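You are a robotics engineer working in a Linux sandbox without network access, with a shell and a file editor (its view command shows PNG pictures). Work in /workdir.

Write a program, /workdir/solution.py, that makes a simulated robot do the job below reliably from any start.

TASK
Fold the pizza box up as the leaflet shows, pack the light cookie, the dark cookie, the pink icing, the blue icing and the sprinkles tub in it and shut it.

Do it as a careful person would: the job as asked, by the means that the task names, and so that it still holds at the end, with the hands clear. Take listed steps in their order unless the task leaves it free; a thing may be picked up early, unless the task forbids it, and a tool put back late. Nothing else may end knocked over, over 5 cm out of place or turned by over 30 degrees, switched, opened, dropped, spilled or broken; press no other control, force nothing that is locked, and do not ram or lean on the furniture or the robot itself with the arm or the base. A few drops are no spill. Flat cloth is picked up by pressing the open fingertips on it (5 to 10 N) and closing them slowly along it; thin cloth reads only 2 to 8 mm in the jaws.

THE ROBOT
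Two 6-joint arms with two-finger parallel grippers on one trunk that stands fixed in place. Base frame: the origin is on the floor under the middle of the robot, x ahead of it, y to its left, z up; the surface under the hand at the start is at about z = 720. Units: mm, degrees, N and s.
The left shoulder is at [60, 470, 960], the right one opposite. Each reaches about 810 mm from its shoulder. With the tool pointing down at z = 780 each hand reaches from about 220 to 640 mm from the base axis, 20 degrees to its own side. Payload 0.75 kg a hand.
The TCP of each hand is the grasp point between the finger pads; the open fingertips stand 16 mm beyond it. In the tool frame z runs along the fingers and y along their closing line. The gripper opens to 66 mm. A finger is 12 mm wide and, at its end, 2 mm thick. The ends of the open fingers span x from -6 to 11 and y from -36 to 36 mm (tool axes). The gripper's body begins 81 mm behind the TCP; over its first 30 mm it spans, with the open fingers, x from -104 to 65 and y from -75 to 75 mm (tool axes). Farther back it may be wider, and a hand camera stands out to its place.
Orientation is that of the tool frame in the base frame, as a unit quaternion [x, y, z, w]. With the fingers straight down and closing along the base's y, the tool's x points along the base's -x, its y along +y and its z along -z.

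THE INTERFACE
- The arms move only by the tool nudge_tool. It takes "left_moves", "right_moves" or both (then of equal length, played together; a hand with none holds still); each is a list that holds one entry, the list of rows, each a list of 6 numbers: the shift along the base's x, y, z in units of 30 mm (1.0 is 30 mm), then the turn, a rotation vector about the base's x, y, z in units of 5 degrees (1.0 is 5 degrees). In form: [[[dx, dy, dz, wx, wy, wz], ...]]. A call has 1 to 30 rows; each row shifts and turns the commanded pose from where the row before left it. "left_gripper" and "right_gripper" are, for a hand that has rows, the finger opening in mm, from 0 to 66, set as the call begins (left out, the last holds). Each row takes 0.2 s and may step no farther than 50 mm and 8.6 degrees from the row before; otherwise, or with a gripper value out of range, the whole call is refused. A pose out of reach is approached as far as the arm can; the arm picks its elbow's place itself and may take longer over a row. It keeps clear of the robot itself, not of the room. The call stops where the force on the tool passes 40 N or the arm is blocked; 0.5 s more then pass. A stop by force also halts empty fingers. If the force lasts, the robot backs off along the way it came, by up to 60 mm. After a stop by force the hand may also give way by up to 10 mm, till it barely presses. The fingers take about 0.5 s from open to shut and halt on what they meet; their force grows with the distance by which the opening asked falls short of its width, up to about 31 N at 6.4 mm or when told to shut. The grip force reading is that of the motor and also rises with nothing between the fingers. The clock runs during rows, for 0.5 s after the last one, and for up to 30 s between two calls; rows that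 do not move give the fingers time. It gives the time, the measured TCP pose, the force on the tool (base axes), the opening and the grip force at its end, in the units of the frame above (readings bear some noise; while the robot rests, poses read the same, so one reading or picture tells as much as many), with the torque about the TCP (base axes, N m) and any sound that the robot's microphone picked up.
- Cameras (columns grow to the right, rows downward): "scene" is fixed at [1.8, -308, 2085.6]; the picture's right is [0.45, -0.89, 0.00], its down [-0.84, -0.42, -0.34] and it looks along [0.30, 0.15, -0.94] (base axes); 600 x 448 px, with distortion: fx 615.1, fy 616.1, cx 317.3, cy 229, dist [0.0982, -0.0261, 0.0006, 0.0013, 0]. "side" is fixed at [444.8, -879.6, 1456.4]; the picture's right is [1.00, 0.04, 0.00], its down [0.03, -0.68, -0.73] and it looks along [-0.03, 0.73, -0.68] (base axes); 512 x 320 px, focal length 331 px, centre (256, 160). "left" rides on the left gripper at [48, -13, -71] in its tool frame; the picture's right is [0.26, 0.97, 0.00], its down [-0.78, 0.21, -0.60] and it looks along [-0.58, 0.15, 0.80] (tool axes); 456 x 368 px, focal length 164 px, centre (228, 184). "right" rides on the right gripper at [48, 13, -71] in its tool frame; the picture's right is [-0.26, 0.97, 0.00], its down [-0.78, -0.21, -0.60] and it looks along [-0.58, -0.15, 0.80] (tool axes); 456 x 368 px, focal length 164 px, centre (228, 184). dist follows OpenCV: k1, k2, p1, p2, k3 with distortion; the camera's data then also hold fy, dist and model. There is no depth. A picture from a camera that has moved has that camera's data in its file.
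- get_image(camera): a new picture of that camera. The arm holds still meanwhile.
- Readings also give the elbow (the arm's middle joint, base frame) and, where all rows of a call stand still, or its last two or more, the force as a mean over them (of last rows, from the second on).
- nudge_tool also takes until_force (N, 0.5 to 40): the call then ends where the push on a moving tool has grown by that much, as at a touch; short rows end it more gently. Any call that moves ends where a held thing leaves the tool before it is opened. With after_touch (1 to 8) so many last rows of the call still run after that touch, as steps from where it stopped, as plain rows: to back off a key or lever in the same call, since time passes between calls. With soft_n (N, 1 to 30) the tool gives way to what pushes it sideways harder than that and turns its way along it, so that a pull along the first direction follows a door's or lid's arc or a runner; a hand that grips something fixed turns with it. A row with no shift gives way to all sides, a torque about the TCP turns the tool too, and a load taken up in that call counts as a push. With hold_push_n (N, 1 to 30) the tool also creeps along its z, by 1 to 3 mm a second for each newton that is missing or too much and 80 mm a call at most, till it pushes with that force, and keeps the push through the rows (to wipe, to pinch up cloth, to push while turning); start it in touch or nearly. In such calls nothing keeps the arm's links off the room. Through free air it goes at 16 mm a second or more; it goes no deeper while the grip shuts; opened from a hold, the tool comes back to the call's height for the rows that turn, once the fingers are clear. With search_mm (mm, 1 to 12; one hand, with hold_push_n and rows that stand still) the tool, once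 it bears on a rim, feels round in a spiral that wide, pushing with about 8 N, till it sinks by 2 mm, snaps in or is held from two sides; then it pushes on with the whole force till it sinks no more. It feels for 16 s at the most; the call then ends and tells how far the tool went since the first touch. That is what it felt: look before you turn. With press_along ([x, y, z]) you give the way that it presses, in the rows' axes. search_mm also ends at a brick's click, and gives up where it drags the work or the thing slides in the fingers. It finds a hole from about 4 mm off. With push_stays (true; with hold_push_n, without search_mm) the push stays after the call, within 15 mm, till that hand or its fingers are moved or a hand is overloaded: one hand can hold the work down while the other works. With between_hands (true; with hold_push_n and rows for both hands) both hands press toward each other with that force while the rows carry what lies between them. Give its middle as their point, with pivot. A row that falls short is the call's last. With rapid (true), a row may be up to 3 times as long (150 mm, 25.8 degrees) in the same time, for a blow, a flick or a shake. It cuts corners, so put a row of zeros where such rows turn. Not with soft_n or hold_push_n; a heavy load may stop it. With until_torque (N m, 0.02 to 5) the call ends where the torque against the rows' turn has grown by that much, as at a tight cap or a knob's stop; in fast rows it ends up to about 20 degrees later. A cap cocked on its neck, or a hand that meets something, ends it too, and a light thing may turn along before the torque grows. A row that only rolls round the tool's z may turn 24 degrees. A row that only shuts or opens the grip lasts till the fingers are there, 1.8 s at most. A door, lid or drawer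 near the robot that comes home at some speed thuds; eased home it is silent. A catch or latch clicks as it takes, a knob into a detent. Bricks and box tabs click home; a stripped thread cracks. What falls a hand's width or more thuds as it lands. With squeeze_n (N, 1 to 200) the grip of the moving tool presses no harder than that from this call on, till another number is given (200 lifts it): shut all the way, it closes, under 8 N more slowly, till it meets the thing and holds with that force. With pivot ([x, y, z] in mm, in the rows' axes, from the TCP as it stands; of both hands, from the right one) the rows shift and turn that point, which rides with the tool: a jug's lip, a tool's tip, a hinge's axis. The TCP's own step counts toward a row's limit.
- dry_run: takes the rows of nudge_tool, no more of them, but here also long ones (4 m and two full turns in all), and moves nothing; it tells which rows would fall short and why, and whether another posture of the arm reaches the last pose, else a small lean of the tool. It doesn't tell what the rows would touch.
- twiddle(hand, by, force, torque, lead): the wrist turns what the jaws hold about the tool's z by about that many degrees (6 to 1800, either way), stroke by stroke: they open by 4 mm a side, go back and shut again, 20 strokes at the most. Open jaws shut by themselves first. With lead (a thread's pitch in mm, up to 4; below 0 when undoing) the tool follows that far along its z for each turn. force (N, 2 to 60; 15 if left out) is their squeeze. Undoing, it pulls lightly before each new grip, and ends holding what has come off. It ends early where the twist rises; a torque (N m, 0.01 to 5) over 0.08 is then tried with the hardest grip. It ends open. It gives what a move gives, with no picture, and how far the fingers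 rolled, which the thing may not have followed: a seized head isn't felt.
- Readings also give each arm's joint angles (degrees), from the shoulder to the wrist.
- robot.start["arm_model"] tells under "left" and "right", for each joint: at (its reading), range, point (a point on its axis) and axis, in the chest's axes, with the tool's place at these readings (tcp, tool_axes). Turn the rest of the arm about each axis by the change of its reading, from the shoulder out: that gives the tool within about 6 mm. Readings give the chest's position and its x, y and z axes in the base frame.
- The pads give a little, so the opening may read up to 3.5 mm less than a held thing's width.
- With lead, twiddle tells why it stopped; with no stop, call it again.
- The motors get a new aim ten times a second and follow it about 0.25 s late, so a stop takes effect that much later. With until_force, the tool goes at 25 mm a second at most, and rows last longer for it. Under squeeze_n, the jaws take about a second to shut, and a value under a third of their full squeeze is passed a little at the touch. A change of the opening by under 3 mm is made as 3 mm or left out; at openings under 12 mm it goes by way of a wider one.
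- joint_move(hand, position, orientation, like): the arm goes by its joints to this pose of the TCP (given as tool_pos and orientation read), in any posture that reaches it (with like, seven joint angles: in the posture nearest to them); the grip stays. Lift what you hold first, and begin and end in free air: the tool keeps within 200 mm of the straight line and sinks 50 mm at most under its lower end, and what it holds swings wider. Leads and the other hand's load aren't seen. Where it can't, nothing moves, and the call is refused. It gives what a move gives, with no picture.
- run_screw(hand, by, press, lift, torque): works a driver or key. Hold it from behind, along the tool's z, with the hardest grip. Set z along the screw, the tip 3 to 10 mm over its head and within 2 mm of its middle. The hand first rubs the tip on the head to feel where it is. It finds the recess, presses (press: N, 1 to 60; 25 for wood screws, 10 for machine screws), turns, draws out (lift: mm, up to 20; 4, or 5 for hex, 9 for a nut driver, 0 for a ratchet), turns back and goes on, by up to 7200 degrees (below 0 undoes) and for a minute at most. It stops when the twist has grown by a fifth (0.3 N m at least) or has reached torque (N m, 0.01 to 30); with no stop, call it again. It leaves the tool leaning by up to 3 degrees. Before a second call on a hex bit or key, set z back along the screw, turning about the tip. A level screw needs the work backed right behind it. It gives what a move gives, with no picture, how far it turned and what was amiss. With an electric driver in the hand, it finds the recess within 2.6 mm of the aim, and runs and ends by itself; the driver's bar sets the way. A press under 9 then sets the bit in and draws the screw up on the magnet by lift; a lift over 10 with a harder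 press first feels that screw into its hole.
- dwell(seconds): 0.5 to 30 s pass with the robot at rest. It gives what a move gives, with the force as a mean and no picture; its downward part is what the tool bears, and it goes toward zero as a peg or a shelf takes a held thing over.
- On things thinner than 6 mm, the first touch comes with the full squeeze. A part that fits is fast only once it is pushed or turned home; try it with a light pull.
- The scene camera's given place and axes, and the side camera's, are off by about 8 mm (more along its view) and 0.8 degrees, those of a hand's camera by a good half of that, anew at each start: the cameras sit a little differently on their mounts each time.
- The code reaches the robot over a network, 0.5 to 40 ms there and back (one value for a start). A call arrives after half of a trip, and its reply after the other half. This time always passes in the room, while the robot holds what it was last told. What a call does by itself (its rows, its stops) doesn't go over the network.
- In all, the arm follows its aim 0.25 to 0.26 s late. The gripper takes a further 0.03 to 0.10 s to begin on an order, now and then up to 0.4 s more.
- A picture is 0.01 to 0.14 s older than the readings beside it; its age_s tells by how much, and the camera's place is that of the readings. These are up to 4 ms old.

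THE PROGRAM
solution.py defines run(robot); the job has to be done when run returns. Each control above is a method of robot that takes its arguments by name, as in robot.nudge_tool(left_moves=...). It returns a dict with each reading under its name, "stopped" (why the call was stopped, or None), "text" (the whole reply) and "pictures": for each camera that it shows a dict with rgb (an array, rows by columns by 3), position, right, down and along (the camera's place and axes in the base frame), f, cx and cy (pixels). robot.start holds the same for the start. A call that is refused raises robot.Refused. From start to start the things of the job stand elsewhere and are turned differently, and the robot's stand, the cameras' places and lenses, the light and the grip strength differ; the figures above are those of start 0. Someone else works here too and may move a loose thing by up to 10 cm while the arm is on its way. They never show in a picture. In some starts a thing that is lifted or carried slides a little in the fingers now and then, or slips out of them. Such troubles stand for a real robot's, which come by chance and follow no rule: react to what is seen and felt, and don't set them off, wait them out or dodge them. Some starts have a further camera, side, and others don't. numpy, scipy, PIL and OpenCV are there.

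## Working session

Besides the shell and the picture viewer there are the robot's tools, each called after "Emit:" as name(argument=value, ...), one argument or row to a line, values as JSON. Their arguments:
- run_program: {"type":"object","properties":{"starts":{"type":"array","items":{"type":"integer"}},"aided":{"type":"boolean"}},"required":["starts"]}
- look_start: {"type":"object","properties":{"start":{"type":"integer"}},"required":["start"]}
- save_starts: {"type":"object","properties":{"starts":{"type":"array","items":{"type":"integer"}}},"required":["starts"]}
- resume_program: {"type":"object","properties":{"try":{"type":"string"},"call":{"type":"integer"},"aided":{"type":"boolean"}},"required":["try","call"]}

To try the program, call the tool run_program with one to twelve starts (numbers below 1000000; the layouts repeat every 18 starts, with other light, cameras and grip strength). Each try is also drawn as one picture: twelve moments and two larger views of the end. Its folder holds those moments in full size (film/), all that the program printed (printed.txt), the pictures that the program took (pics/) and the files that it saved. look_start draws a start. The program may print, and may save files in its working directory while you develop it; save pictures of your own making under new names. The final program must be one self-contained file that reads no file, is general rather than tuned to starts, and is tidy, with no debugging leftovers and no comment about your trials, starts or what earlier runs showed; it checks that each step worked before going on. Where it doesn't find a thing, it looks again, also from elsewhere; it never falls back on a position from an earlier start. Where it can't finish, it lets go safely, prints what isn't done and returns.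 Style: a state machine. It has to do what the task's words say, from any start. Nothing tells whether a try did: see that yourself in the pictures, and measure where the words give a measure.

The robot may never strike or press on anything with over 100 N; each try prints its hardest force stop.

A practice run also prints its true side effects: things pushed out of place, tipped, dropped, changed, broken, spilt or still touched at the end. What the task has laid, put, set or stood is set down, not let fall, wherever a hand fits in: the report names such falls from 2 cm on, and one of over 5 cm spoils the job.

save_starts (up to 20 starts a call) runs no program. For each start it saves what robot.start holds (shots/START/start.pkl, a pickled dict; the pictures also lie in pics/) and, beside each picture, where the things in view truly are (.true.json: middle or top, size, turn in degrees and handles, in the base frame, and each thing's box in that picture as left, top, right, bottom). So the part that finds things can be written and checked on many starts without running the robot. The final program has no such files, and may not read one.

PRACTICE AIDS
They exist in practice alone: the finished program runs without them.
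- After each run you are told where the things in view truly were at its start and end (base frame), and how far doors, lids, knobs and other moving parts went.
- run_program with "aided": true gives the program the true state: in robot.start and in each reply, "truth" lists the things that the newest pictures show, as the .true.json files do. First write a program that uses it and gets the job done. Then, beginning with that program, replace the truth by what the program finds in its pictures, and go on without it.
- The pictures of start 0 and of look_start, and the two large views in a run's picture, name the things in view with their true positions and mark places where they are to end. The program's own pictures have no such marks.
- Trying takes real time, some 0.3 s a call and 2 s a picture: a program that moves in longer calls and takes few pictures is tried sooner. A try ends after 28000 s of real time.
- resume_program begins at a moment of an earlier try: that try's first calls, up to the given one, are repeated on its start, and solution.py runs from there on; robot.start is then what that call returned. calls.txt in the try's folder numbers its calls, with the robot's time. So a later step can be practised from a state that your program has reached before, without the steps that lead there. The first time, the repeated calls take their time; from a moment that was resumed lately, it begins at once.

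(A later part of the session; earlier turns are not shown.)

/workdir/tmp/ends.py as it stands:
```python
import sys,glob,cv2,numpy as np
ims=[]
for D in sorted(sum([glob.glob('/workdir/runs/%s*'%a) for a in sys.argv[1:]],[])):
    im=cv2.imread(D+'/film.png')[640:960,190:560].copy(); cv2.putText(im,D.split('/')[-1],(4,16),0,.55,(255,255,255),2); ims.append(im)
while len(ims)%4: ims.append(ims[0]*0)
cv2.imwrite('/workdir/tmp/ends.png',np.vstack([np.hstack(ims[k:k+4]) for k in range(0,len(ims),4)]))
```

Emit:
run_program(
  starts=[22,24,25,26,27,28,17,21,32,20,30,35],
  aided=true,
)

```text
start 22: the program ran to its end; ended at 1599 s after 1038 calls; force stops 0; side effects: none; picture: runs/087_start22/film.png
truly, at the start (base frame, mm): pizza box middle [411.0, -230.0, 721.0], turned 166.0 degrees; light cookie middle [283.0, 139.0, 732.0], turned -94.0 degrees; pizza box inside top [411.0, -231.0, 723.0], turned 166.0 degrees; dark cookie middle [290.0, 62.0, 732.0], turned -74.0 degrees; pink icing middle [369.0, 133.0, 735.0], turned -94.0 degrees; blue icing middle [375.0, 57.0, 735.0], turned -94.0 degrees; sprinkles tub middle [450.0, 90.0, 735.0], turned -94.0 degrees; pizza box right front ear middle [329.0, -83.0, 721.0], turned to -0.0 degrees (shut 90.0, open 0.0); pizza box right side middle [299.0, -202.0, 721.0], turned to 0.0 degrees (shut 90.0, open 0.0); teal party tray middle [362.0, 96.0, 725.0], turned -94.0 degrees; pizza box front wall middle [440.0, -113.0, 721.0], turned to -0.0 degrees (shut 90.0, open 0.0); pizza box wall top middle [447.0, -86.0, 721.0], turned to -0.0 degrees (shut 90.0, open 0.0); pizza box inner wall middle [453.0, -60.0, 721.0], turned to 0.0 degrees (shut 90.0, open 0.0); pizza box right back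 ear middle [270.0, -318.0, 721.0], turned to 0.0 degrees (shut 90.0, open 0.0); pizza box back wall middle [382.0, -347.0, 721.0], turned to -0.0 degrees (shut 90.0, open 0.0); pizza box left front ear middle [553.0, -139.0, 721.0], turned to -0.0 degrees (shut 90.0, open 0.0)
truly, at the end (base frame, mm): pizza box middle [367.0, -155.0, 721.0], turned -176.0 degrees; light cookie middle [334.0, -197.0, 731.0], turned -60.0 degrees; dark cookie middle [329.0, -120.0, 731.0], turned 10.0 degrees; pink icing middle [417.0, -203.0, 734.0], turned 177.0 degrees; blue icing middle [399.0, -153.0, 734.0], turned 178.0 degrees; sprinkles tub middle [412.0, -100.0, 734.0], turned -124.0 degrees; teal party tray middle [366.0, 98.0, 725.0], turned -94.0 degrees; lighting board middle [535.0, 615.0, 767.0], turned -180.0 degrees
truly, parts that move: pizza box right front ear turns from 90 (shut) to 0 (open) degrees: -0 at the start, -18.6 to 152.1 on the way, 89.6 at the end; pizza box right side turns from 90 (shut) to 0 (open) degrees: 0 at the start, -0.1 to 144.4 on the way, 89.5 at the end; pizza box front wall turns from 90 (shut) to 0 (open) degrees: -0 at the start, -3.4 to 90.7 on the way, 89.4 at the end; pizza box wall top turns from 90 (shut) to 0 (open) degrees: -0 at the start, -0 to 98 on the way, 83.8 at the end; pizza box inner wall turns from 90 (shut) to 0 (open) degrees: 0 at the start, 0 to 107.2 on the way, 95.3 at the end; pizza box right back ear turns from 90 (shut) to 0 (open) degrees: 0 at the start, -19 to 150.7 on the way, 89.6 at the end; pizza box back wall turns from 90 (shut) to 0 (open) degrees: -0 at the start, -2.7 to 90.5 on the way, 87.5 at the end; pizza box left front ear turns from 90 (shut) to 0 (open) degrees: -0 at the start,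 -20.5 to 151.9 on the way, 89.6 at the end

start 24: the program ran to its end; ended at 1638 s after 1094 calls; force stops 0; side effects: none; picture: runs/087_start24/film.png
truly, at the start (base frame, mm): pizza box middle [516.0, -304.0, 721.0], turned -171.0 degrees; light cookie middle [567.0, 25.0, 732.0], turned 100.0 degrees; pizza box inside top [516.0, -306.0, 723.0], turned -171.0 degrees; dark cookie middle [543.0, 98.0, 732.0], turned 120.0 degrees; pink icing middle [481.0, 11.0, 735.0], turned 100.0 degrees; blue icing middle [459.0, 84.0, 735.0], turned 100.0 degrees; sprinkles tub middle [393.0, 35.0, 735.0], turned 100.0 degrees; pizza box right front ear middle [382.0, -202.0, 721.0], turned to -0.0 degrees (shut 90.0, open 0.0); pizza box right side middle [402.0, -323.0, 721.0], turned to 0.0 degrees (shut 90.0, open 0.0); teal party tray middle [480.0, 49.0, 725.0], turned 100.0 degrees; pizza box front wall middle [496.0, -185.0, 721.0], turned to -0.0 degrees (shut 90.0, open 0.0); pizza box wall top middle [491.0, -158.0, 721.0], turned to -0.0 degrees (shut 90.0, open 0.0); pizza box inner wall middle [487.0, -131.0, 721.0], turned to 0.0 degrees (shut 90.0, open 0.0); pizza box right back ear middle [421.0, -441.0, 721.0], turned to 0.0 degrees (shut 90.0, open 0.0); pizza box back wall middle [535.0, -423.0, 721.0], turned to -0.0 degrees (shut 90.0, open 0.0); pizza box left front ear middle [610.0, -164.0, 721.0], turned to -0.0 degrees (shut 90.0, open 0.0)
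truly, at the end (base frame, mm): pizza box middle [374.0, -166.0, 721.0], turned -176.0 degrees; light cookie middle [343.0, -209.0, 731.0], turned 86.0 degrees; pizza box inside top [374.0, -168.0, 723.0], turned -176.0 degrees; dark cookie middle [334.0, -134.0, 731.0], turned 15.0 degrees; pink icing middle [426.0, -221.0, 734.0], turned 9.0 degrees; blue icing middle [406.0, -163.0, 734.0], turned 114.0 degrees; sprinkles tub middle [417.0, -114.0, 734.0], turned 127.0 degrees; lighting board middle [585.0, 565.0, 767.0], turned -180.0 degrees; teal party tray middle [487.0, 52.0, 725.0], turned 99.0 degrees
truly, parts that move: pizza box right front ear turns from 90 (shut) to 0 (open) degrees: -0 at the start, -21.2 to 151.4 on the way, 89.6 at the end; pizza box right side turns from 90 (shut) to 0 (open) degrees: 0 at the start, 0 to 145.3 on the way, 89.5 at the end; pizza box front wall turns from 90 (shut) to 0 (open) degrees: -0 at the start, -4 to 90.6 on the way, 89.4 at the end; pizza box wall top turns from 90 (shut) to 0 (open) degrees: -0 at the start, -0 to 98.3 on the way, 85.2 at the end; pizza box inner wall turns from 90 (shut) to 0 (open) degrees: 0 at the start, 0 to 107.2 on the way, 93.9 at the end; pizza box right back ear turns from 90 (shut) to 0 (open) degrees: 0 at the start, -21.6 to 149.4 on the way, 89.4 at the end; pizza box back wall turns from 90 (shut) to 0 (open) degrees: -0 at the start, -2.3 to 90.5 on the way, 87.4 at the end; pizza box left front ear turns from 90 (shut) to 0 (open) degrees: -0 at the start, -20.7 to 151 on the way, 89.6 at the end

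start 25: the program ran to its end; ended at 1596 s after 1068 calls; force stops 0; side effects: none; picture: runs/087_start25/film.png
truly, at the start (base frame, mm): pizza box middle [494.0, -320.0, 721.0], turned -154.0 degrees; light cookie middle [333.0, 93.0, 732.0], turned -90.0 degrees; pizza box inside top [495.0, -322.0, 723.0], turned -154.0 degrees; dark cookie middle [345.0, 17.0, 732.0], turned -70.0 degrees; pink icing middle [420.0, 93.0, 735.0], turned -90.0 degrees; blue icing middle [430.0, 17.0, 735.0], turned -90.0 degrees; sprinkles tub middle [503.0, 55.0, 735.0], turned -90.0 degrees; pizza box right side middle [390.0, -371.0, 721.0], turned to 0.0 degrees (shut 90.0, open 0.0); pizza box back wall middle [547.0, -429.0, 721.0], turned to -0.0 degrees (shut 90.0, open 0.0); pizza box right back ear middle [442.0, -479.0, 721.0], turned to 0.0 degrees (shut 90.0, open 0.0); teal party tray middle [415.0, 55.0, 725.0], turned -90.0 degrees; pizza box front wall middle [442.0, -212.0, 721.0], turned to -0.0 degrees (shut 90.0, open 0.0); pizza box right front ear middle [337.0, -260.0, 721.0], turned to -0.0 degrees (shut 90.0, open 0.0); pizza box left side middle [598.0, -270.0, 721.0], turned to 0.0 degrees (shut 90.0, open 0.0); pizza box left back ear middle [650.0, -379.0, 721.0], turned to 0.0 degrees (shut 90.0, open 0.0); pizza box wall top middle [430.0, -187.0, 721.0], turned to -0.0 degrees (shut 90.0, open 0.0)
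truly, at the end (base frame, mm): pizza box middle [373.0, -137.0, 721.0], turned -175.0 degrees; light cookie middle [336.0, -174.0, 731.0], turned -44.0 degrees; pizza box inside top [373.0, -139.0, 723.0], turned -175.0 degrees; pink icing middle [428.0, -187.0, 734.0], turned -179.0 degrees; blue icing middle [407.0, -139.0, 734.0], turned -164.0 degrees; sprinkles tub middle [417.0, -90.0, 734.0], turned 164.0 degrees; lighting board middle [585.0, 565.0, 767.0], turned -180.0 degrees; teal party tray middle [417.0, 57.0, 725.0], turned -91.0 degrees; pizza box wall top middle [365.0, -44.0, 770.0], turned to 86.8 degrees (shut 90.0, open 0.0)
truly, parts that move: pizza box right side turns from 90 (shut) to 0 (open) degrees: 0 at the start, 0 to 143.7 on the way, 89.4 at the end; pizza box back wall turns from 90 (shut) to 0 (open) degrees: -0 at the start, -2.2 to 90.5 on the way, 88.8 at the end; pizza box right back ear turns from 90 (shut) to 0 (open) degrees: 0 at the start, -21.2 to 149.4 on the way, 90 at the end; pizza box front wall turns from 90 (shut) to 0 (open) degrees: -0 at the start, -3.6 to 90.7 on the way, 89.4 at the end; pizza box right front ear turns from 90 (shut) to 0 (open) degrees: -0 at the start, -21.3 to 152.2 on the way, 89.6 at the end; pizza box left side turns from 90 (shut) to 0 (open) degrees: 0 at the start, 0 to 144.7 on the way, 89.4 at the end; pizza box left back ear turns from 90 (shut) to 0 (open) degrees: 0 at the start, -19.8 to 152.8 on the way, 89.5 at the end; pizza box wall top turns from 90 (shut) to 0 (open) degrees: -0 at the start, -0 to 98.3 on the way, 86.8 at the end

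start 26: the program ran to its end; ended at 1594 s after 1012 calls; force stops 1, the hardest at 44 N; side effects: none; picture: runs/087_start26/film.png
truly, at the start (base frame, mm): pizza box middle [401.0, -181.0, 721.0], turned 153.0 degrees; light cookie middle [287.0, 213.0, 732.0], turned -95.0 degrees; pizza box inside top [401.0, -183.0, 723.0], turned 153.0 degrees; dark cookie middle [292.0, 136.0, 732.0], turned -75.0 degrees; pink icing middle [373.0, 205.0, 735.0], turned -95.0 degrees; blue icing middle [376.0, 128.0, 735.0], turned -95.0 degrees; sprinkles tub middle [452.0, 159.0, 735.0], turned -95.0 degrees; teal party tray middle [365.0, 167.0, 725.0], turned -95.0 degrees; pizza box right side middle [298.0, -129.0, 721.0], turned to 0.0 degrees (shut 90.0, open 0.0); pizza box right front ear middle [354.0, -20.0, 721.0], turned to -0.0 degrees (shut 90.0, open 0.0); pizza box right back ear middle [244.0, -236.0, 721.0], turned to 0.0 degrees (shut 90.0, open 0.0); pizza box front wall middle [456.0, -74.0, 721.0], turned to -0.0 degrees (shut 90.0, open 0.0); pizza box back wall middle [347.0, -289.0, 721.0], turned to -0.0 degrees (shut 90.0, open 0.0); pizza box wall top middle [469.0, -50.0, 721.0], turned to -0.0 degrees (shut 90.0, open 0.0); pizza box inner wall middle [481.0, -26.0, 721.0], turned to 0.0 degrees (shut 90.0, open 0.0); pizza box left side middle [504.0, -234.0, 721.0], turned to 0.0 degrees (shut 90.0, open 0.0)
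truly, at the end (base frame, mm): pizza box middle [377.0, -142.0, 721.0], turned -178.0 degrees; light cookie middle [344.0, -180.0, 731.0], turned -22.0 degrees; pizza box inside top [377.0, -143.0, 723.0], turned -178.0 degrees; dark cookie middle [340.0, -97.0, 731.0], turned -36.0 degrees; pink icing middle [424.0, -195.0, 734.0], turned -171.0 degrees; blue icing middle [406.0, -140.0, 734.0], turned -144.0 degrees; sprinkles tub middle [425.0, -97.0, 734.0], turned -163.0 degrees; teal party tray middle [369.0, 165.0, 725.0], turned -94.0 degrees; lighting board middle [535.0, 665.0, 767.0], turned -180.0 degrees; pizza box wall top middle [374.0, -48.0, 770.0], turned to 82.9 degrees (shut 90.0, open 0.0)
truly, parts that move: pizza box right side turns from 90 (shut) to 0 (open) degrees: 0 at the start, 0 to 145.2 on the way, 89.9 at the end; pizza box right front ear turns from 90 (shut) to 0 (open) degrees: -0 at the start, -20.9 to 152 on the way, 89.6 at the end; pizza box right back ear turns from 90 (shut) to 0 (open) degrees: 0 at the start, -21.3 to 150.3 on the way, 89.4 at the end; pizza box front wall turns from 90 (shut) to 0 (open) degrees: -0 at the start, -3.9 to 90.6 on the way, 89.4 at the end; pizza box back wall turns from 90 (shut) to 0 (open) degrees: -0 at the start, -2.9 to 90.5 on the way, 87.6 at the end; pizza box wall top turns from 90 (shut) to 0 (open) degrees: -0 at the start, -0 to 98.4 on the way, 82.9 at the end; pizza box inner wall turns from 90 (shut) to 0 (open) degrees: 0 at the start, 0 to 108.1 on the way, 96.2 at the end; pizza box left side turns from 90 (shut) to 0 (open) degrees: 0 at the start, 0 to 144.4 on the way, 89.9 at the end

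start 27: the program ran to its end; ended at 1653 s after 1073 calls; force stops 0; side effects: none; picture: runs/087_start27/film.png
truly, at the start (base frame, mm): pizza box middle [454.0, -262.0, 721.0], turned 170.0 degrees; light cookie middle [283.0, 143.0, 732.0], turned -90.0 degrees; pizza box inside top [454.0, -263.0, 723.0], turned 170.0 degrees; dark cookie middle [295.0, 67.0, 732.0], turned -70.0 degrees; pink icing middle [370.0, 143.0, 735.0], turned -90.0 degrees; blue icing middle [380.0, 67.0, 735.0], turned -90.0 degrees; sprinkles tub middle [453.0, 105.0, 735.0], turned -90.0 degrees; teal party tray middle [365.0, 105.0, 725.0], turned -90.0 degrees; pizza box right front ear middle [362.0, -121.0, 721.0], turned to -0.0 degrees (shut 90.0, open 0.0); pizza box right side middle [340.0, -241.0, 721.0], turned to 0.0 degrees (shut 90.0, open 0.0); pizza box inner wall middle [485.0, -89.0, 721.0], turned to 0.0 degrees (shut 90.0, open 0.0); pizza box front wall middle [475.0, -143.0, 721.0], turned to -0.0 degrees (shut 90.0, open 0.0); pizza box wall top middle [480.0, -116.0, 721.0], turned to -0.0 degrees (shut 90.0, open 0.0); pizza box right back ear middle [319.0, -359.0, 721.0], turned to 0.0 degrees (shut 90.0, open 0.0); pizza box left front ear middle [589.0, -161.0, 721.0], turned to -0.0 degrees (shut 90.0, open 0.0); pizza box back wall middle [433.0, -380.0, 721.0], turned to -0.0 degrees (shut 90.0, open 0.0)
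truly, at the end (base frame, mm): pizza box middle [374.0, -146.0, 721.0], turned -177.0 degrees; light cookie middle [341.0, -187.0, 731.0], turned -75.0 degrees; pizza box inside top [374.0, -148.0, 723.0], turned -177.0 degrees; dark cookie middle [333.0, -108.0, 731.0], turned 5.0 degrees; pink icing middle [423.0, -194.0, 734.0], turned 180.0 degrees; blue icing middle [405.0, -152.0, 734.0], turned 179.0 degrees; sprinkles tub middle [417.0, -89.0, 734.0], turned -91.0 degrees; teal party tray middle [368.0, 113.0, 725.0], turned -91.0 degrees; lighting board middle [535.0, 615.0, 767.0], turned -180.0 degrees; pizza box wall top middle [369.0, -53.0, 770.0], turned to 84.5 degrees (shut 90.0, open 0.0)
truly, parts that move: pizza box right front ear turns from 90 (shut) to 0 (open) degrees: -0 at the start, -17.5 to 151.8 on the way, 89.6 at the end; pizza box right side turns from 90 (shut) to 0 (open) degrees: 0 at the start, 0 to 144 on the way, 89.5 at the end; pizza box inner wall turns from 90 (shut) to 0 (open) degrees: 0 at the start, 0 to 106.3 on the way, 94.6 at the end; pizza box front wall turns from 90 (shut) to 0 (open) degrees: -0 at the start, -3.9 to 90.7 on the way, 89.4 at the end; pizza box wall top turns from 90 (shut) to 0 (open) degrees: -0 at the start, -0 to 98.1 on the way, 84.5 at the end; pizza box right back ear turns from 90 (shut) to 0 (open) degrees: 0 at the start, -17.9 to 150.9 on the way, 89.7 at the end; pizza box left front ear turns from 90 (shut) to 0 (open) degrees: -0 at the start, -19.6 to 149.3 on the way, 89.6 at the end; pizza box back wall turns from 90 (shut) to 0 (open) degrees: -0 at the start, -2.3 to 90.5 on the way, 89.2 at the end

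start 28: the program ran to its end; ended at 1624 s after 1074 calls; force stops 0; side effects: none; picture: runs/087_start28/film.png
truly, at the start (base frame, mm): pizza box middle [393.0, -168.0, 721.0], turned -165.0 degrees; light cookie middle [464.0, 98.0, 732.0], turned 88.0 degrees; pizza box inside top [394.0, -170.0, 723.0], turned -165.0 degrees; dark cookie middle [454.0, 174.0, 732.0], turned 108.0 degrees; pink icing middle [377.0, 101.0, 735.0], turned 88.0 degrees; blue icing middle [369.0, 177.0, 735.0], turned 88.0 degrees; sprinkles tub middle [295.0, 142.0, 735.0], turned 88.0 degrees; pizza box front wall middle [363.0, -51.0, 721.0], turned to -0.0 degrees (shut 90.0, open 0.0); pizza box left side middle [505.0, -139.0, 721.0], turned to 0.0 degrees (shut 90.0, open 0.0); pizza box right side middle [281.0, -197.0, 721.0], turned to 0.0 degrees (shut 90.0, open 0.0); pizza box wall top middle [356.0, -25.0, 721.0], turned to -0.0 degrees (shut 90.0, open 0.0); pizza box back wall middle [423.0, -285.0, 721.0], turned to -0.0 degrees (shut 90.0, open 0.0); pizza box left front ear middle [474.0, -21.0, 721.0], turned to -0.0 degrees (shut 90.0, open 0.0); pizza box inner wall middle [349.0, 1.0, 721.0], turned to 0.0 degrees (shut 90.0, open 0.0); pizza box right front ear middle [251.0, -79.0, 721.0], turned to -0.0 degrees (shut 90.0, open 0.0); pizza box left back ear middle [535.0, -256.0, 721.0], turned to 0.0 degrees (shut 90.0, open 0.0)
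truly, at the end (base frame, mm): pizza box middle [380.0, -143.0, 721.0], turned -177.0 degrees; light cookie middle [351.0, -192.0, 731.0], turned 11.0 degrees; pizza box inside top [380.0, -145.0, 723.0], turned -177.0 degrees; dark cookie middle [342.0, -116.0, 731.0], turned 74.0 degrees; pink icing middle [431.0, -197.0, 734.0], turned 24.0 degrees; blue icing middle [407.0, -146.0, 734.0], turned 25.0 degrees; sprinkles tub middle [428.0, -104.0, 734.0], turned 146.0 degrees; teal party tray middle [386.0, 137.0, 725.0], turned 87.0 degrees; lighting board middle [535.0, 665.0, 767.0], turned -180.0 degrees
truly, parts that move: pizza box front wall turns from 90 (shut) to 0 (open) degrees: -0 at the start, -4 to 90.7 on the way, 89.4 at the end; pizza box left side turns from 90 (shut) to 0 (open) degrees: 0 at the start, 0 to 144.4 on the way, 89.5 at the end; pizza box right side turns from 90 (shut) to 0 (open) degrees: 0 at the start, 0 to 142.9 on the way, 89.2 at the end; pizza box wall top turns from 90 (shut) to 0 (open) degrees: -0 at the start, -0 to 98.6 on the way, 83.1 at the end; pizza box back wall turns from 90 (shut) to 0 (open) degrees: -0 at the start, -2.2 to 90.5 on the way, 89 at the end; pizza box left front ear turns from 90 (shut) to 0 (open) degrees: -0 at the start, -18.6 to 148.8 on the way, 89.6 at the end; pizza box inner wall turns from 90 (shut) to 0 (open) degrees: 0 at the start, 0 to 109 on the way, 96 at the end; pizza box right front ear turns from 90 (shut) to 0 (open) degrees: -0 at the start, -19.1 to 152.1 on the way, 89.6 at the end

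start 17: the program ran to its end; ended at 1888 s after 1281 calls; force stops 0; side effects: none; picture: runs/087_start17/film.png
truly, at the start (base frame, mm): pizza box middle [302.0, -185.0, 721.0], turned -177.0 degrees; light cookie middle [352.0, 228.0, 732.0], turned -108.0 degrees; pizza box inside top [302.0, -187.0, 723.0], turned -177.0 degrees; dark cookie middle [341.0, 152.0, 732.0], turned -88.0 degrees; pink icing middle [435.0, 202.0, 735.0], turned -108.0 degrees; blue icing middle [422.0, 126.0, 735.0], turned -108.0 degrees; sprinkles tub middle [503.0, 140.0, 735.0], turned -108.0 degrees; teal party tray middle [419.0, 167.0, 725.0], turned -108.0 degrees; pizza box front wall middle [295.0, -65.0, 721.0], turned to -0.0 degrees (shut 90.0, open 0.0); pizza box wall top middle [294.0, -37.0, 721.0], turned to -0.0 degrees (shut 90.0, open 0.0); pizza box inner wall middle [292.0, -10.0, 721.0], turned to 0.0 degrees (shut 90.0, open 0.0); pizza box right front ear middle [180.0, -70.0, 721.0], turned to -0.0 degrees (shut 90.0, open 0.0); pizza box left front ear middle [410.0, -57.0, 721.0], turned to -0.0 degrees (shut 90.0, open 0.0); pizza box right side middle [186.0, -192.0, 721.0], turned to 0.0 degrees (shut 90.0, open 0.0); pizza box left side middle [417.0, -179.0, 721.0], turned to 0.0 degrees (shut 90.0, open 0.0); pizza box back wall middle [309.0, -306.0, 721.0], turned to -0.0 degrees (shut 90.0, open 0.0)
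truly, at the end (base frame, mm): pizza box middle [373.0, -154.0, 721.0], turned -177.0 degrees; light cookie middle [338.0, -191.0, 731.0], turned -154.0 degrees; pizza box inside top [373.0, -155.0, 723.0], turned -177.0 degrees; dark cookie middle [335.0, -125.0, 731.0], turned 179.0 degrees; pink icing middle [423.0, -207.0, 734.0], turned 174.0 degrees; blue icing middle [405.0, -159.0, 734.0], turned -157.0 degrees; sprinkles tub middle [420.0, -112.0, 734.0], turned -141.0 degrees; teal party tray middle [426.0, 163.0, 725.0], turned -108.0 degrees; lighting board middle [535.0, 665.0, 767.0], turned -180.0 degrees
truly, parts that move: pizza box front wall turns from 90 (shut) to 0 (open) degrees: -0 at the start, -3.7 to 90.6 on the way, 89.4 at the end; pizza box wall top turns from 90 (shut) to 0 (open) degrees: -0 at the start, -0 to 98 on the way, 88.4 at the end; pizza box inner wall turns from 90 (shut) to 0 (open) degrees: 0 at the start, 0 to 108.4 on the way, 90.7 at the end; pizza box right front ear turns from 90 (shut) to 0 (open) degrees: -0 at the start, -20.9 to 152.3 on the way, 89.6 at the end; pizza box left front ear turns from 90 (shut) to 0 (open) degrees: -0 at the start, -19.8 to 151.5 on the way, 89.6 at the end; pizza box right side turns from 90 (shut) to 0 (open) degrees: 0 at the start, 0 to 145.2 on the way, 89.2 at the end; pizza box left side turns from 90 (shut) to 0 (open) degrees: 0 at the start, 0 to 144.8 on the way, 89.8 at the end; pizza box back wall turns from 90 (shut) to 0 (open) degrees: -0 at the start, -2.3 to 90.5 on the way, 90.2 at the end

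start 21: the program ran to its end; ended at 1841 s after 1195 calls; force stops 0; side effects: none; picture: runs/087_start21/film.png
truly, at the start (base frame, mm): pizza box middle [413.0, -246.0, 721.0], turned 165.0 degrees; light cookie middle [524.0, 62.0, 732.0], turned 82.0 degrees; pizza box inside top [413.0, -248.0, 723.0], turned 165.0 degrees; dark cookie middle [523.0, 139.0, 732.0], turned 102.0 degrees; pink icing middle [438.0, 74.0, 735.0], turned 82.0 degrees; blue icing middle [439.0, 151.0, 735.0], turned 82.0 degrees; sprinkles tub middle [361.0, 123.0, 735.0], turned 82.0 degrees; teal party tray middle [448.0, 111.0, 725.0], turned 82.0 degrees; pizza box right front ear middle [332.0, -98.0, 721.0], turned to -0.0 degrees (shut 90.0, open 0.0); pizza box right side middle [301.0, -217.0, 721.0], turned to 0.0 degrees (shut 90.0, open 0.0); pizza box inner wall middle [457.0, -77.0, 721.0], turned to 0.0 degrees (shut 90.0, open 0.0); pizza box front wall middle [444.0, -129.0, 721.0], turned to -0.0 degrees (shut 90.0, open 0.0); pizza box wall top middle [451.0, -103.0, 721.0], turned to -0.0 degrees (shut 90.0, open 0.0); pizza box right back ear middle [271.0, -333.0, 721.0], turned to 0.0 degrees (shut 90.0, open 0.0); pizza box back wall middle [382.0, -363.0, 721.0], turned to -0.0 degrees (shut 90.0, open 0.0); pizza box left front ear middle [556.0, -157.0, 721.0], turned to -0.0 degrees (shut 90.0, open 0.0)
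truly, at the end (base frame, mm): pizza box middle [371.0, -154.0, 721.0], turned -177.0 degrees; light cookie middle [333.0, -196.0, 731.0], turned 112.0 degrees; pizza box inside top [371.0, -156.0, 723.0], turned -177.0 degrees; dark cookie middle [331.0, -123.0, 731.0], turned -14.0 degrees; pink icing middle [418.0, -205.0, 734.0], turned 106.0 degrees; blue icing middle [399.0, -154.0, 734.0], turned 37.0 degrees; sprinkles tub middle [412.0, -103.0, 734.0], turned 113.0 degrees; teal party tray middle [454.0, 111.0, 725.0], turned 82.0 degrees; lighting board middle [535.0, 615.0, 767.0], turned -180.0 degrees
truly, parts that move: pizza box right front ear turns from 90 (shut) to 0 (open) degrees: -0 at the start, -19.7 to 152.5 on the way, 89.6 at the end; pizza box right side turns from 90 (shut) to 0 (open) degrees: 0 at the start, 0 to 144.8 on the way, 89.6 at the end; pizza box inner wall turns from 90 (shut) to 0 (open) degrees: 0 at the start, 0 to 105.9 on the way, 96.2 at the end; pizza box front wall turns from 90 (shut) to 0 (open) degrees: -0 at the start, -2.8 to 90.6 on the way, 89.4 at the end; pizza box wall top turns from 90 (shut) to 0 (open) degrees: -0 at the start, -0 to 98.3 on the way, 82.9 at the end; pizza box right back ear turns from 90 (shut) to 0 (open) degrees: 0 at the start, -20.1 to 151.3 on the way, 89.9 at the end; pizza box back wall turns from 90 (shut) to 0 (open) degrees: -0 at the start, -2.2 to 90.5 on the way, 90.2 at the end; pizza box left front ear turns from 90 (shut) to 0 (open) degrees: -0 at the start, -21.4 to 150.3 on the way, 89.6 at the end

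start 32: the program ran to its end; ended at 1607 s after 1060 calls; force stops 0; side effects: none; picture: runs/087_start32/film.png
truly, at the start (base frame, mm): pizza box middle [443.0, -316.0, 721.0], turned -171.0 degrees; light cookie middle [367.0, 118.0, 732.0], turned -105.0 degrees; pizza box inside top [443.0, -317.0, 723.0], turned -171.0 degrees; dark cookie middle [360.0, 41.0, 732.0], turned -85.0 degrees; pink icing middle [452.0, 95.0, 735.0], turned -105.0 degrees; blue icing middle [442.0, 19.0, 735.0], turned -105.0 degrees; sprinkles tub middle [522.0, 38.0, 735.0], turned -105.0 degrees; pizza box wall top middle [420.0, -169.0, 721.0], turned to -0.0 degrees (shut 90.0, open 0.0); pizza box inner wall middle [416.0, -143.0, 721.0], turned to 0.0 degrees (shut 90.0, open 0.0); pizza box front wall middle [424.0, -196.0, 721.0], turned to -0.0 degrees (shut 90.0, open 0.0); pizza box right front ear middle [310.0, -213.0, 721.0], turned to -0.0 degrees (shut 90.0, open 0.0); pizza box left front ear middle [538.0, -177.0, 721.0], turned to -0.0 degrees (shut 90.0, open 0.0); pizza box right side middle [329.0, -334.0, 721.0], turned to 0.0 degrees (shut 90.0, open 0.0); pizza box left side middle [557.0, -298.0, 721.0], turned to 0.0 degrees (shut 90.0, open 0.0); teal party tray middle [437.0, 60.0, 725.0], turned -105.0 degrees; pizza box back wall middle [462.0, -435.0, 721.0], turned to -0.0 degrees (shut 90.0, open 0.0)
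truly, at the end (base frame, mm): pizza box middle [375.0, -151.0, 721.0], turned -177.0 degrees; light cookie middle [349.0, -196.0, 731.0], turned -163.0 degrees; pizza box inside top [375.0, -153.0, 723.0], turned -177.0 degrees; dark cookie middle [334.0, -117.0, 731.0], turned -24.0 degrees; pink icing middle [426.0, -204.0, 734.0], turned 164.0 degrees; blue icing middle [411.0, -156.0, 734.0], turned 178.0 degrees; sprinkles tub middle [419.0, -99.0, 734.0], turned -149.0 degrees; lighting board middle [585.0, 565.0, 767.0], turned -180.0 degrees; teal party tray middle [441.0, 65.0, 725.0], turned -105.0 degrees
truly, parts that move: pizza box wall top turns from 90 (shut) to 0 (open) degrees: -0 at the start, -0 to 98.3 on the way, 84.5 at the end; pizza box inner wall turns from 90 (shut) to 0 (open) degrees: 0 at the start, 0 to 105.8 on the way, 94.6 at the end; pizza box front wall turns from 90 (shut) to 0 (open) degrees: -0 at the start, -3.8 to 90.6 on the way, 89.4 at the end; pizza box right front ear turns from 90 (shut) to 0 (open) degrees: -0 at the start, -17.5 to 152.6 on the way, 89.6 at the end; pizza box left front ear turns from 90 (shut) to 0 (open) degrees: -0 at the start, -20.9 to 149 on the way, 89.6 at the end; pizza box right side turns from 90 (shut) to 0 (open) degrees: 0 at the start, 0 to 143.9 on the way, 91.4 at the end; pizza box left side turns from 90 (shut) to 0 (open) degrees: 0 at the start, 0 to 145.2 on the way, 89.6 at the end; pizza box back wall turns from 90 (shut) to 0 (open) degrees: -0 at the start, -2.2 to 90.5 on the way, 87.4 at the end

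start 20: the program ran to its end; ended at 1648 s after 1068 calls; force stops 0; side effects: none; picture: runs/087_start20/film.png
truly, at the start (base frame, mm): pizza box middle [408.0, -250.0, 721.0], turned 148.0 degrees; light cookie middle [328.0, 92.0, 732.0], turned -86.0 degrees; pizza box inside top [407.0, -251.0, 723.0], turned 148.0 degrees; dark cookie middle [345.0, 17.0, 732.0], turned -66.0 degrees; pink icing middle [415.0, 98.0, 735.0], turned -86.0 degrees; blue icing middle [430.0, 23.0, 735.0], turned -86.0 degrees; sprinkles tub middle [500.0, 65.0, 735.0], turned -86.0 degrees; teal party tray middle [412.0, 59.0, 725.0], turned -86.0 degrees; pizza box right side middle [310.0, -189.0, 721.0], turned to 0.0 degrees (shut 90.0, open 0.0); pizza box right front ear middle [374.0, -85.0, 721.0], turned to -0.0 degrees (shut 90.0, open 0.0); pizza box front wall middle [472.0, -147.0, 721.0], turned to -0.0 degrees (shut 90.0, open 0.0); pizza box wall top middle [486.0, -124.0, 721.0], turned to -0.0 degrees (shut 90.0, open 0.0); pizza box right back ear middle [247.0, -291.0, 721.0], turned to 0.0 degrees (shut 90.0, open 0.0); pizza box inner wall middle [500.0, -101.0, 721.0], turned to 0.0 degrees (shut 90.0, open 0.0); pizza box back wall middle [344.0, -352.0, 721.0], turned to -0.0 degrees (shut 90.0, open 0.0); pizza box left side middle [506.0, -311.0, 721.0], turned to 0.0 degrees (shut 90.0, open 0.0)
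truly, at the end (base frame, mm): pizza box middle [377.0, -149.0, 721.0], turned -177.0 degrees; light cookie middle [344.0, -187.0, 731.0], turned -45.0 degrees; pizza box inside top [378.0, -151.0, 723.0], turned -177.0 degrees; dark cookie middle [338.0, -110.0, 731.0], turned -7.0 degrees; pink icing middle [428.0, -198.0, 734.0], turned -176.0 degrees; blue icing middle [407.0, -156.0, 734.0], turned -169.0 degrees; sprinkles tub middle [425.0, -104.0, 734.0], turned 157.0 degrees; teal party tray middle [416.0, 64.0, 725.0], turned -87.0 degrees; lighting board middle [585.0, 565.0, 767.0], turned -180.0 degrees
truly, parts that move: pizza box right side turns from 90 (shut) to 0 (open) degrees: 0 at the start, 0 to 145.3 on the way, 90.6 at the end; pizza box right front ear turns from 90 (shut) to 0 (open) degrees: -0 at the start, -21.2 to 152.3 on the way, 89.6 at the end; pizza box front wall turns from 90 (shut) to 0 (open) degrees: -0 at the start, -4.5 to 90.6 on the way, 89.5 at the end; pizza box wall top turns from 90 (shut) to 0 (open) degrees: -0 at the start, -0 to 97.8 on the way, 82.2 at the end; pizza box right back ear turns from 90 (shut) to 0 (open) degrees: 0 at the start, -21.6 to 149.9 on the way, 89.5 at the end; pizza box inner wall turns from 90 (shut) to 0 (open) degrees: 0 at the start, 0 to 109.2 on the way, 96.8 at the end; pizza box back wall turns from 90 (shut) to 0 (open) degrees: -0 at the start, -2.4 to 90.5 on the way, 88 at the end; pizza box left side turns from 90 (shut) to 0 (open) degrees: 0 at the start, 0 to 144.5 on the way, 89.5 at the end

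start 30: the program ran to its end; ended at 1666 s after 1133 calls; force stops 0; side effects: none; picture: runs/087_start30/film.png
truly, at the start (base frame, mm): pizza box middle [442.0, -243.0, 721.0], turned 148.0 degrees; light cookie middle [392.0, 157.0, 732.0], turned -100.0 degrees; pizza box inside top [441.0, -245.0, 723.0], turned 148.0 degrees; dark cookie middle [390.0, 80.0, 732.0], turned -80.0 degrees; pink icing middle [478.0, 141.0, 735.0], turned -100.0 degrees; blue icing middle [474.0, 65.0, 735.0], turned -100.0 degrees; sprinkles tub middle [553.0, 89.0, 735.0], turned -100.0 degrees; teal party tray middle [466.0, 105.0, 725.0], turned -100.0 degrees; pizza box right side middle [344.0, -182.0, 721.0], turned to 0.0 degrees (shut 90.0, open 0.0); pizza box right front ear middle [409.0, -78.0, 721.0], turned to -0.0 degrees (shut 90.0, open 0.0); pizza box right back ear middle [280.0, -284.0, 721.0], turned to 0.0 degrees (shut 90.0, open 0.0); pizza box front wall middle [506.0, -141.0, 721.0], turned to -0.0 degrees (shut 90.0, open 0.0); pizza box wall top middle [521.0, -118.0, 721.0], turned to -0.0 degrees (shut 90.0, open 0.0); pizza box back wall middle [378.0, -346.0, 721.0], turned to -0.0 degrees (shut 90.0, open 0.0); pizza box inner wall middle [535.0, -95.0, 721.0], turned to 0.0 degrees (shut 90.0, open 0.0); pizza box right lid wing middle [225.0, -390.0, 721.0], turned to 0.0 degrees (shut 90.0, open 0.0)
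truly, at the end (base frame, mm): pizza box middle [368.0, -152.0, 721.0], turned -176.0 degrees; light cookie middle [335.0, -195.0, 731.0], turned 77.0 degrees; pizza box inside top [368.0, -154.0, 723.0], turned -176.0 degrees; dark cookie middle [331.0, -116.0, 731.0], turned -34.0 degrees; pink icing middle [419.0, -201.0, 734.0], turned -161.0 degrees; blue icing middle [398.0, -158.0, 734.0], turned -70.0 degrees; sprinkles tub middle [410.0, -105.0, 734.0], turned 170.0 degrees; teal party tray middle [469.0, 105.0, 725.0], turned -101.0 degrees; lighting board middle [585.0, 615.0, 767.0], turned -180.0 degrees
truly, parts that move: pizza box right side turns from 90 (shut) to 0 (open) degrees: 0 at the start, 0 to 145.2 on the way, 90.4 at the end; pizza box right front ear turns from 90 (shut) to 0 (open) degrees: -0 at the start, -20.8 to 152.2 on the way, 89.6 at the end; pizza box right back ear turns from 90 (shut) to 0 (open) degrees: 0 at the start, -21.2 to 150.1 on the way, 89.8 at the end; pizza box front wall turns from 90 (shut) to 0 (open) degrees: -0 at the start, -7 to 90.6 on the way, 89.5 at the end; pizza box wall top turns from 90 (shut) to 0 (open) degrees: -0 at the start, -0 to 97.9 on the way, 80.5 at the end; pizza box back wall turns from 90 (shut) to 0 (open) degrees: -0 at the start, -2.8 to 90.5 on the way, 90.3 at the end; pizza box inner wall turns from 90 (shut) to 0 (open) degrees: 0 at the start, 0 to 108.9 on the way, 98.5 at the end; pizza box right lid wing turns from 90 (shut) to 0 (open) degrees: 0 at the start, 0 to 151.8 on the way, 90.4 at the end

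start 35: the program ran to its end; ended at 1693 s after 1121 calls; force stops 0; side effects: none; picture: runs/087_start35/film.png
truly, at the start (base frame, mm): pizza box middle [302.0, -185.0, 721.0], turned -177.0 degrees; light cookie middle [352.0, 228.0, 732.0], turned -108.0 degrees; pizza box inside top [302.0, -187.0, 723.0], turned -177.0 degrees; dark cookie middle [341.0, 152.0, 732.0], turned -88.0 degrees; pink icing middle [435.0, 202.0, 735.0], turned -108.0 degrees; blue icing middle [422.0, 126.0, 735.0], turned -108.0 degrees; sprinkles tub middle [503.0, 140.0, 735.0], turned -108.0 degrees; pizza box left side middle [417.0, -179.0, 721.0], turned to 0.0 degrees (shut 90.0, open 0.0); pizza box left front ear middle [410.0, -56.0, 721.0], turned to -0.0 degrees (shut 90.0, open 0.0); pizza box front wall middle [295.0, -65.0, 721.0], turned to -0.0 degrees (shut 90.0, open 0.0); pizza box left back ear middle [424.0, -299.0, 721.0], turned to 0.0 degrees (shut 90.0, open 0.0); pizza box wall top middle [294.0, -37.0, 721.0], turned to -0.0 degrees (shut 90.0, open 0.0); teal party tray middle [419.0, 167.0, 725.0], turned -108.0 degrees; pizza box back wall middle [309.0, -306.0, 721.0], turned to -0.0 degrees (shut 90.0, open 0.0); pizza box inner wall middle [292.0, -10.0, 721.0], turned to 0.0 degrees (shut 90.0, open 0.0); pizza box right side middle [186.0, -192.0, 721.0], turned to 0.0 degrees (shut 90.0, open 0.0)
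truly, at the end (base frame, mm): pizza box middle [374.0, -149.0, 721.0], turned -178.0 degrees; light cookie middle [340.0, -184.0, 731.0], turned -156.0 degrees; pizza box inside top [374.0, -151.0, 723.0], turned -178.0 degrees; dark cookie middle [338.0, -116.0, 731.0], turned 179.0 degrees; pink icing middle [421.0, -205.0, 734.0], turned 174.0 degrees; blue icing middle [401.0, -153.0, 734.0], turned -156.0 degrees; sprinkles tub middle [422.0, -111.0, 734.0], turned -140.0 degrees; teal party tray middle [425.0, 163.0, 725.0], turned -108.0 degrees; lighting board middle [535.0, 665.0, 767.0], turned -180.0 degrees
truly, parts that move: pizza box left side turns from 90 (shut) to 0 (open) degrees: 0 at the start, 0 to 144.4 on the way, 89.6 at the end; pizza box left front ear turns from 90 (shut) to 0 (open) degrees: -0 at the start, -18.7 to 149.5 on the way, 89.6 at the end; pizza box front wall turns from 90 (shut) to 0 (open) degrees: -0 at the start, -5.2 to 90.6 on the way, 89.5 at the end; pizza box left back ear turns from 90 (shut) to 0 (open) degrees: 0 at the start, -19.1 to 151.8 on the way, 90.1 at the end; pizza box wall top turns from 90 (shut) to 0 (open) degrees: -0 at the start, -0 to 97.8 on the way, 81.1 at the end; pizza box back wall turns from 90 (shut) to 0 (open) degrees: -0 at the start, -2.6 to 90.5 on the way, 88.3 at the end; pizza box inner wall turns from 90 (shut) to 0 (open) degrees: 0 at the start, 0 to 110.4 on the way, 98 at the end; pizza box right side turns from 90 (shut) to 0 (open) degrees: 0 at the start, -0.1 to 145.1 on the way, 89.7 at the end
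```

```bash
cd /workdir; for d in runs/087_*; do echo "== $d: $(tail -1 $d/log.txt) | $(grep -E '^[a-z_]+: |Not done|STOP' $d/log.txt | cut -c1-70 | tr '\n' ';')"; done; python3 tmp/ends.py 087
```

```text
== runs/087_start17: 1885s#1281 end lid cpu 274 | 886s#518 STOP 1 (right hand): the held thing left the tool; the comman;888s#520 STOP 1 (right hand): the held thing left the tool; the comman;packing: the pink icing has been moved;packing: the blue icing has been moved;packing: the blue icing has been moved;packing: the blue icing has been moved;packing: the blue icing has been moved;packing: the blue icing has been moved;packing: the blue icing has been moved;Not done: lid;
== runs/087_start20: 1645s#1068 end lid cpu 204 | sides: the fingers missed the ear;819s#498 STOP 1 (right hand): the held thing left the tool; the comman;lid: the card has been moved;lid: the right hand finds no way to reach the work;Not done: lid;
== runs/087_start21: 1838s#1194 end lid cpu 238 | 1098s#667 STOP 6 (left hand): the held thing left the tool; the comman;packing: the left hand has lost its hold;Not done: lid;
== runs/087_start22: 1596s#1038 end lid cpu 219 | sides: the fingers missed the ear;Not done: lid;
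== runs/087_start24: 1634s#1094 end lid cpu 212 | 721s#431 STOP 1 (right hand): the held thing left the tool; the comman;Not done: lid;
== runs/087_start25: 1594s#1068 end lid cpu 216 | Not done: lid;
== runs/087_start26: 1591s#1012 end lid cpu 229 | sides: the fingers missed the ear;776s#469 STOP 1 (right hand): the held thing left the tool; the comman;1394s#868 STOP 5 (right hand): the force on the tool passed its limit ;lid: the right hand was stopped;Not done: lid;
== runs/087_start27: 1650s#1073 end lid cpu 216 | 779s#460 STOP 1 (right hand): the held thing left the tool; the comman;Not done: lid;
== runs/087_start28: 1621s#1074 end lid cpu 231 | 798s#478 STOP 1 (right hand): the held thing left the tool; the comman;packing: the dark cookie has been moved;Not done: lid;
== runs/087_start30: 1663s#1133 end lid cpu 217 | Not done: lid;
== runs/087_start32: 1604s#1060 end lid cpu 219 | 760s#462 STOP 1 (right hand): the held thing left the tool; the comman;Not done: lid;
== runs/087_start35: 1689s#1121 end lid cpu 226 | sides: the fingers missed the ear;847s#503 STOP 1 (right hand): the held thing left the tool; the comman;Not done: lid;
```

View /workdir/tmp/ends.png

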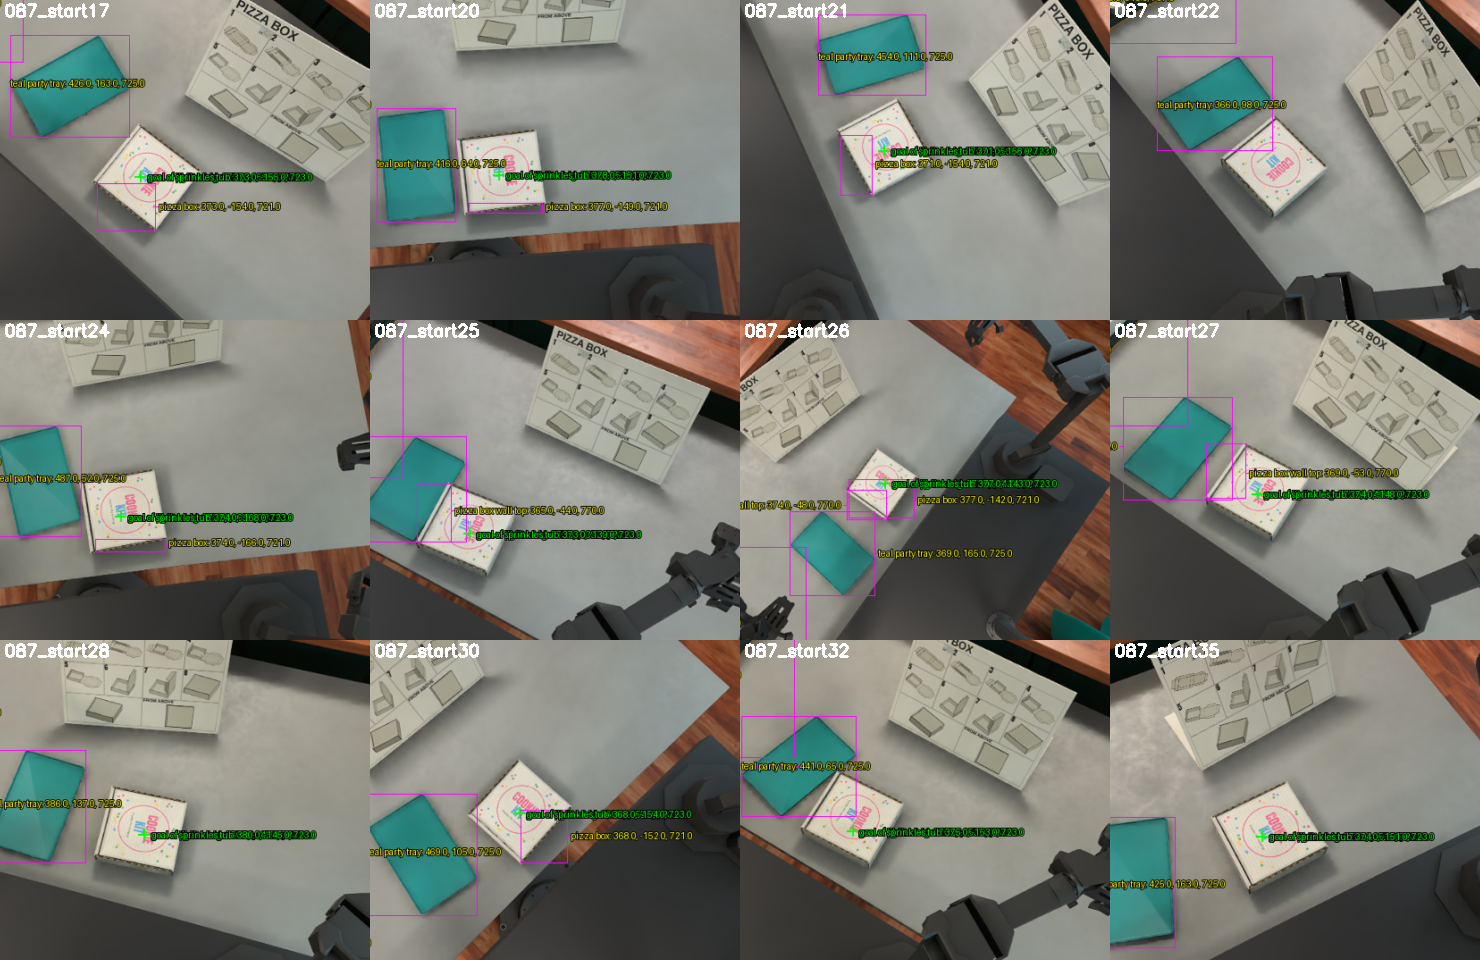

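```bash
cd /workdir && grep -vE '^[0-9]+s#[0-9]+ [lr] \[' runs/087_start25/log.txt | tail -28 | cut -c1-150; cat tmp/t43.py; cat tmp/lib2.py
```

```text
   things li[39 34]e[-1  1  0] da[ 37 -39]e[-1  0  0] pi[-49  53]e[-2  1  0] bl[-34   4]e[-1  0  0] spe[-1  2  0]
1223s#785 transfer right sprinkles tub [ 436. -209.  723.]
   took tilt 0 gap 40.6 off [-4.  -0.4] z 8.9
   moved [4 1 0] err [-0.1  1.  -0.4]
   things li[40 33]e[-2  1  0] da[ 38 -40]e[-1  0  0] pi[-49  54]e[-1  0  0] bl[-32   5]e[-2 -1  0] sp[-47 -44]e[-1  1  0]
1259s#812 move_box [ 370. -150.  183.]
   moved [ 3 -1  0] err [-0.8  1.1  0.3]
1277s#822 shut_lid
   moved [5 7 0] err [0.2 1.  0.2] ba=89(+1) li=93(-1) fl=87(+13)
   moved [ 0 -1  0] err [-0.5  1.9  0.3] ba=89(-2) li=93(-1) fl=87(-31)
   moved [ 1 -2  0] err [-0.7  2.   0.4] ba=89(-2) li=93(-0) fl=87(-31)
   moved [ 1 -2  0] err [-0.7  2.   0.4] ba=89(-2) li=93(-0) fl=87(-31)
   moved [ 1 -2  0] err [-0.8  2.   0.4] ba=89(-2) li=93(-0) fl=87(-31)
   moved [ 1 -2  0] err [-0.8  2.2  0.4] ba=89(-2) li=93(-0) fl=87(-31)
   moved [ 1 -2  0] err [-0.8  2.2  0.4] ba=89(-2) li=93(-0) fl=87(-31)
   moved [ 1 -2  0] err [-0.8  2.3  0.4] ba=89(-2) li=93(-0) fl=87(-31)
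   moved [ 1 -2  0] err [-0.6  2.3  0.4] ba=89(-2) li=93(-0) fl=87(-31)
   moved [ 1 -2  0] err [-0.8  2.2  0.4] ba=89(-2) li=93(-0) fl=87(-31)
   moved [ 1 -2  0] err [-0.8  2.3  0.4] in=92(+4) ba=89(-2) li=93(-0) fl=87(-31)
   moved [ 1 -2  0] err [-0.9  2.3  0.4] in=92(+4) ba=89(-2) li=93(-0) fl=87(-31)
   moved [ 1 -2  0] err [-0.7  2.3  0.4] in=92(+4) ba=89(-2) li=93(-0) fl=87(-31)
   moved [ 1 -2  0] err [-0.7  2.2  0.4] in=92(+4) ba=89(-2) li=93(-0) fl=87(-31)
   moved [ 1 -2  0] err [-0.8  2.3  0.4] in=92(+4) ba=89(-2) li=93(-0) fl=87(-31)
   moved [ 1 -2  0] err [-0.8  2.3  0.5] in=92(+4) ba=89(-2) li=93(-0) fl=87(-31)
   moved [ 1 -2  0] err [-0.8  2.1  0.4] in=92(+4) ba=89(-2) li=93(-0) fl=87(-31)
   moved [ 1 -2  0] err [-0.8  2.2  0.4] in=92(+4) ba=89(-2) li=93(-0) fl=87(-31)
Not done: lid
1594s#1068 end lid cpu 216
exec(open('t41.py').read().split("if __name__")[0])
H=[h for h in handviews() if not (h[0]=='067_start3' and h[1]>690 and 'light' in h[2])]
S=[]
for D in sorted(glob.glob('/workdir/shots/*')):
    st=pickle.load(open(D+'/start.pkl','rb')); T={t['name']:t for t in json.load(open(f'{D}/pics/000_scene.true.json'))['things']}
    S.append((D.split('/')[-1],View(Rig(st),'scene',st['pictures']['scene']),T))
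A=[]
for D in sorted(glob.glob('/workdir/runs/067*')+glob.glob('/workdir/runs/077*')):
    R=[]
    with open(D+'/looks.pkl','rb') as f:
        while True:
            try: R.append(pickle.load(f))
            except EOFError: break
    mine,true=R[0]['got'][:3],R[0]['raw'][:3]
    for r in [r for r in R if r['kind']=='things'][:7]:
        T={}
        for th in THINGS:
            if th.name in r['things']:
                p=np.array(r['things'][th.name]['centre']); p[:2]=mine[:2]+turn((mine[2]-true[2])*Z)[:2,:2]@(p[:2]-true[:2]); T[th.name]={'centre':p}
        A.append((D.split('/')[-1][1:]+'#'+str(r['calls']),mkviews(r,globals())[0],T))
for DEPTHS in eval(sys.argv[1]):
    res={}
    for run,k,name,p,rig,hand,pic,q in H:
        th=[t for t in THINGS if t.name==name][0]
        b,s,_=scored(View(rig,hand,pic,q),th,p[:2].round(),(30,30),round(p[2]-th.height/2-TABLE))
        res.setdefault(name,[]).append((s,np.linalg.norm(b-p[:2]),run[1:],k))
    print('DEPTHS',DEPTHS)
    for n,v in res.items():
        v.sort(); e=np.array([x[1] for x in v]); print('  hand',n[:5],'scores',np.array([x[0] for x in v[:4]]),v[0][2:],'err med/90/max',np.percentile(e,(50,90,100)))
    for lab,SS in (('start',S),('work',A)):
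      for th in THINGS:
        v=[]
        for n,view,T in SS:
            if th.name not in T: continue
            b,s,s2=scored(view,th,*WORKTOP); v.append((s,np.linalg.norm(b-T[th.name]['centre'][:2]),s2,n))
        v.sort(); e=np.array([x[1] for x in v]); f=sorted(v,key=lambda x:-x[2])
        print('  ',lab,th.name[:5],len(v),'scores',np.array([x[0] for x in v[:4]]),v[0][3],'err',np.percentile(e,(50,90,100)),'false',np.array([x[2] for x in f[:3]]),f[0][3])
import sys, json, glob, pickle, time
def srcs(*names): return ''.join(open(f).read() for n in names for f in sorted(glob.glob(f'/workdir/src/{n}_*.py')))
def loadpic(f):
    import cv2
    d=json.load(open(f.replace('.png','.json'))); d['rgb']=cv2.imread(f)[:,:,::-1].copy(); return d
def records(run):
    out=[]
    with open(glob.glob(f'/workdir/runs/{run}*/looks.pkl')[0],'rb') as f:
        while True:
            try: out.append(pickle.load(f))
            except EOFError: return out
def mkviews(r, G):
    import cv2, numpy as np
    rig=G['Rig'].__new__(G['Rig']); rig.values=r['rig'].copy(); rig.nominal=r['nominal']
    return [G['View'](rig,c,{**p,'rgb':cv2.imdecode(p['rgb'],1)},j) for c,p,j in r['views']]
def short(n): return n[:2] if isinstance(n, str) else n[0][0] + 'NF'[n[1] < 0] + ('' if len(n) < 3 else 'bf'[n[2] < 0])
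```

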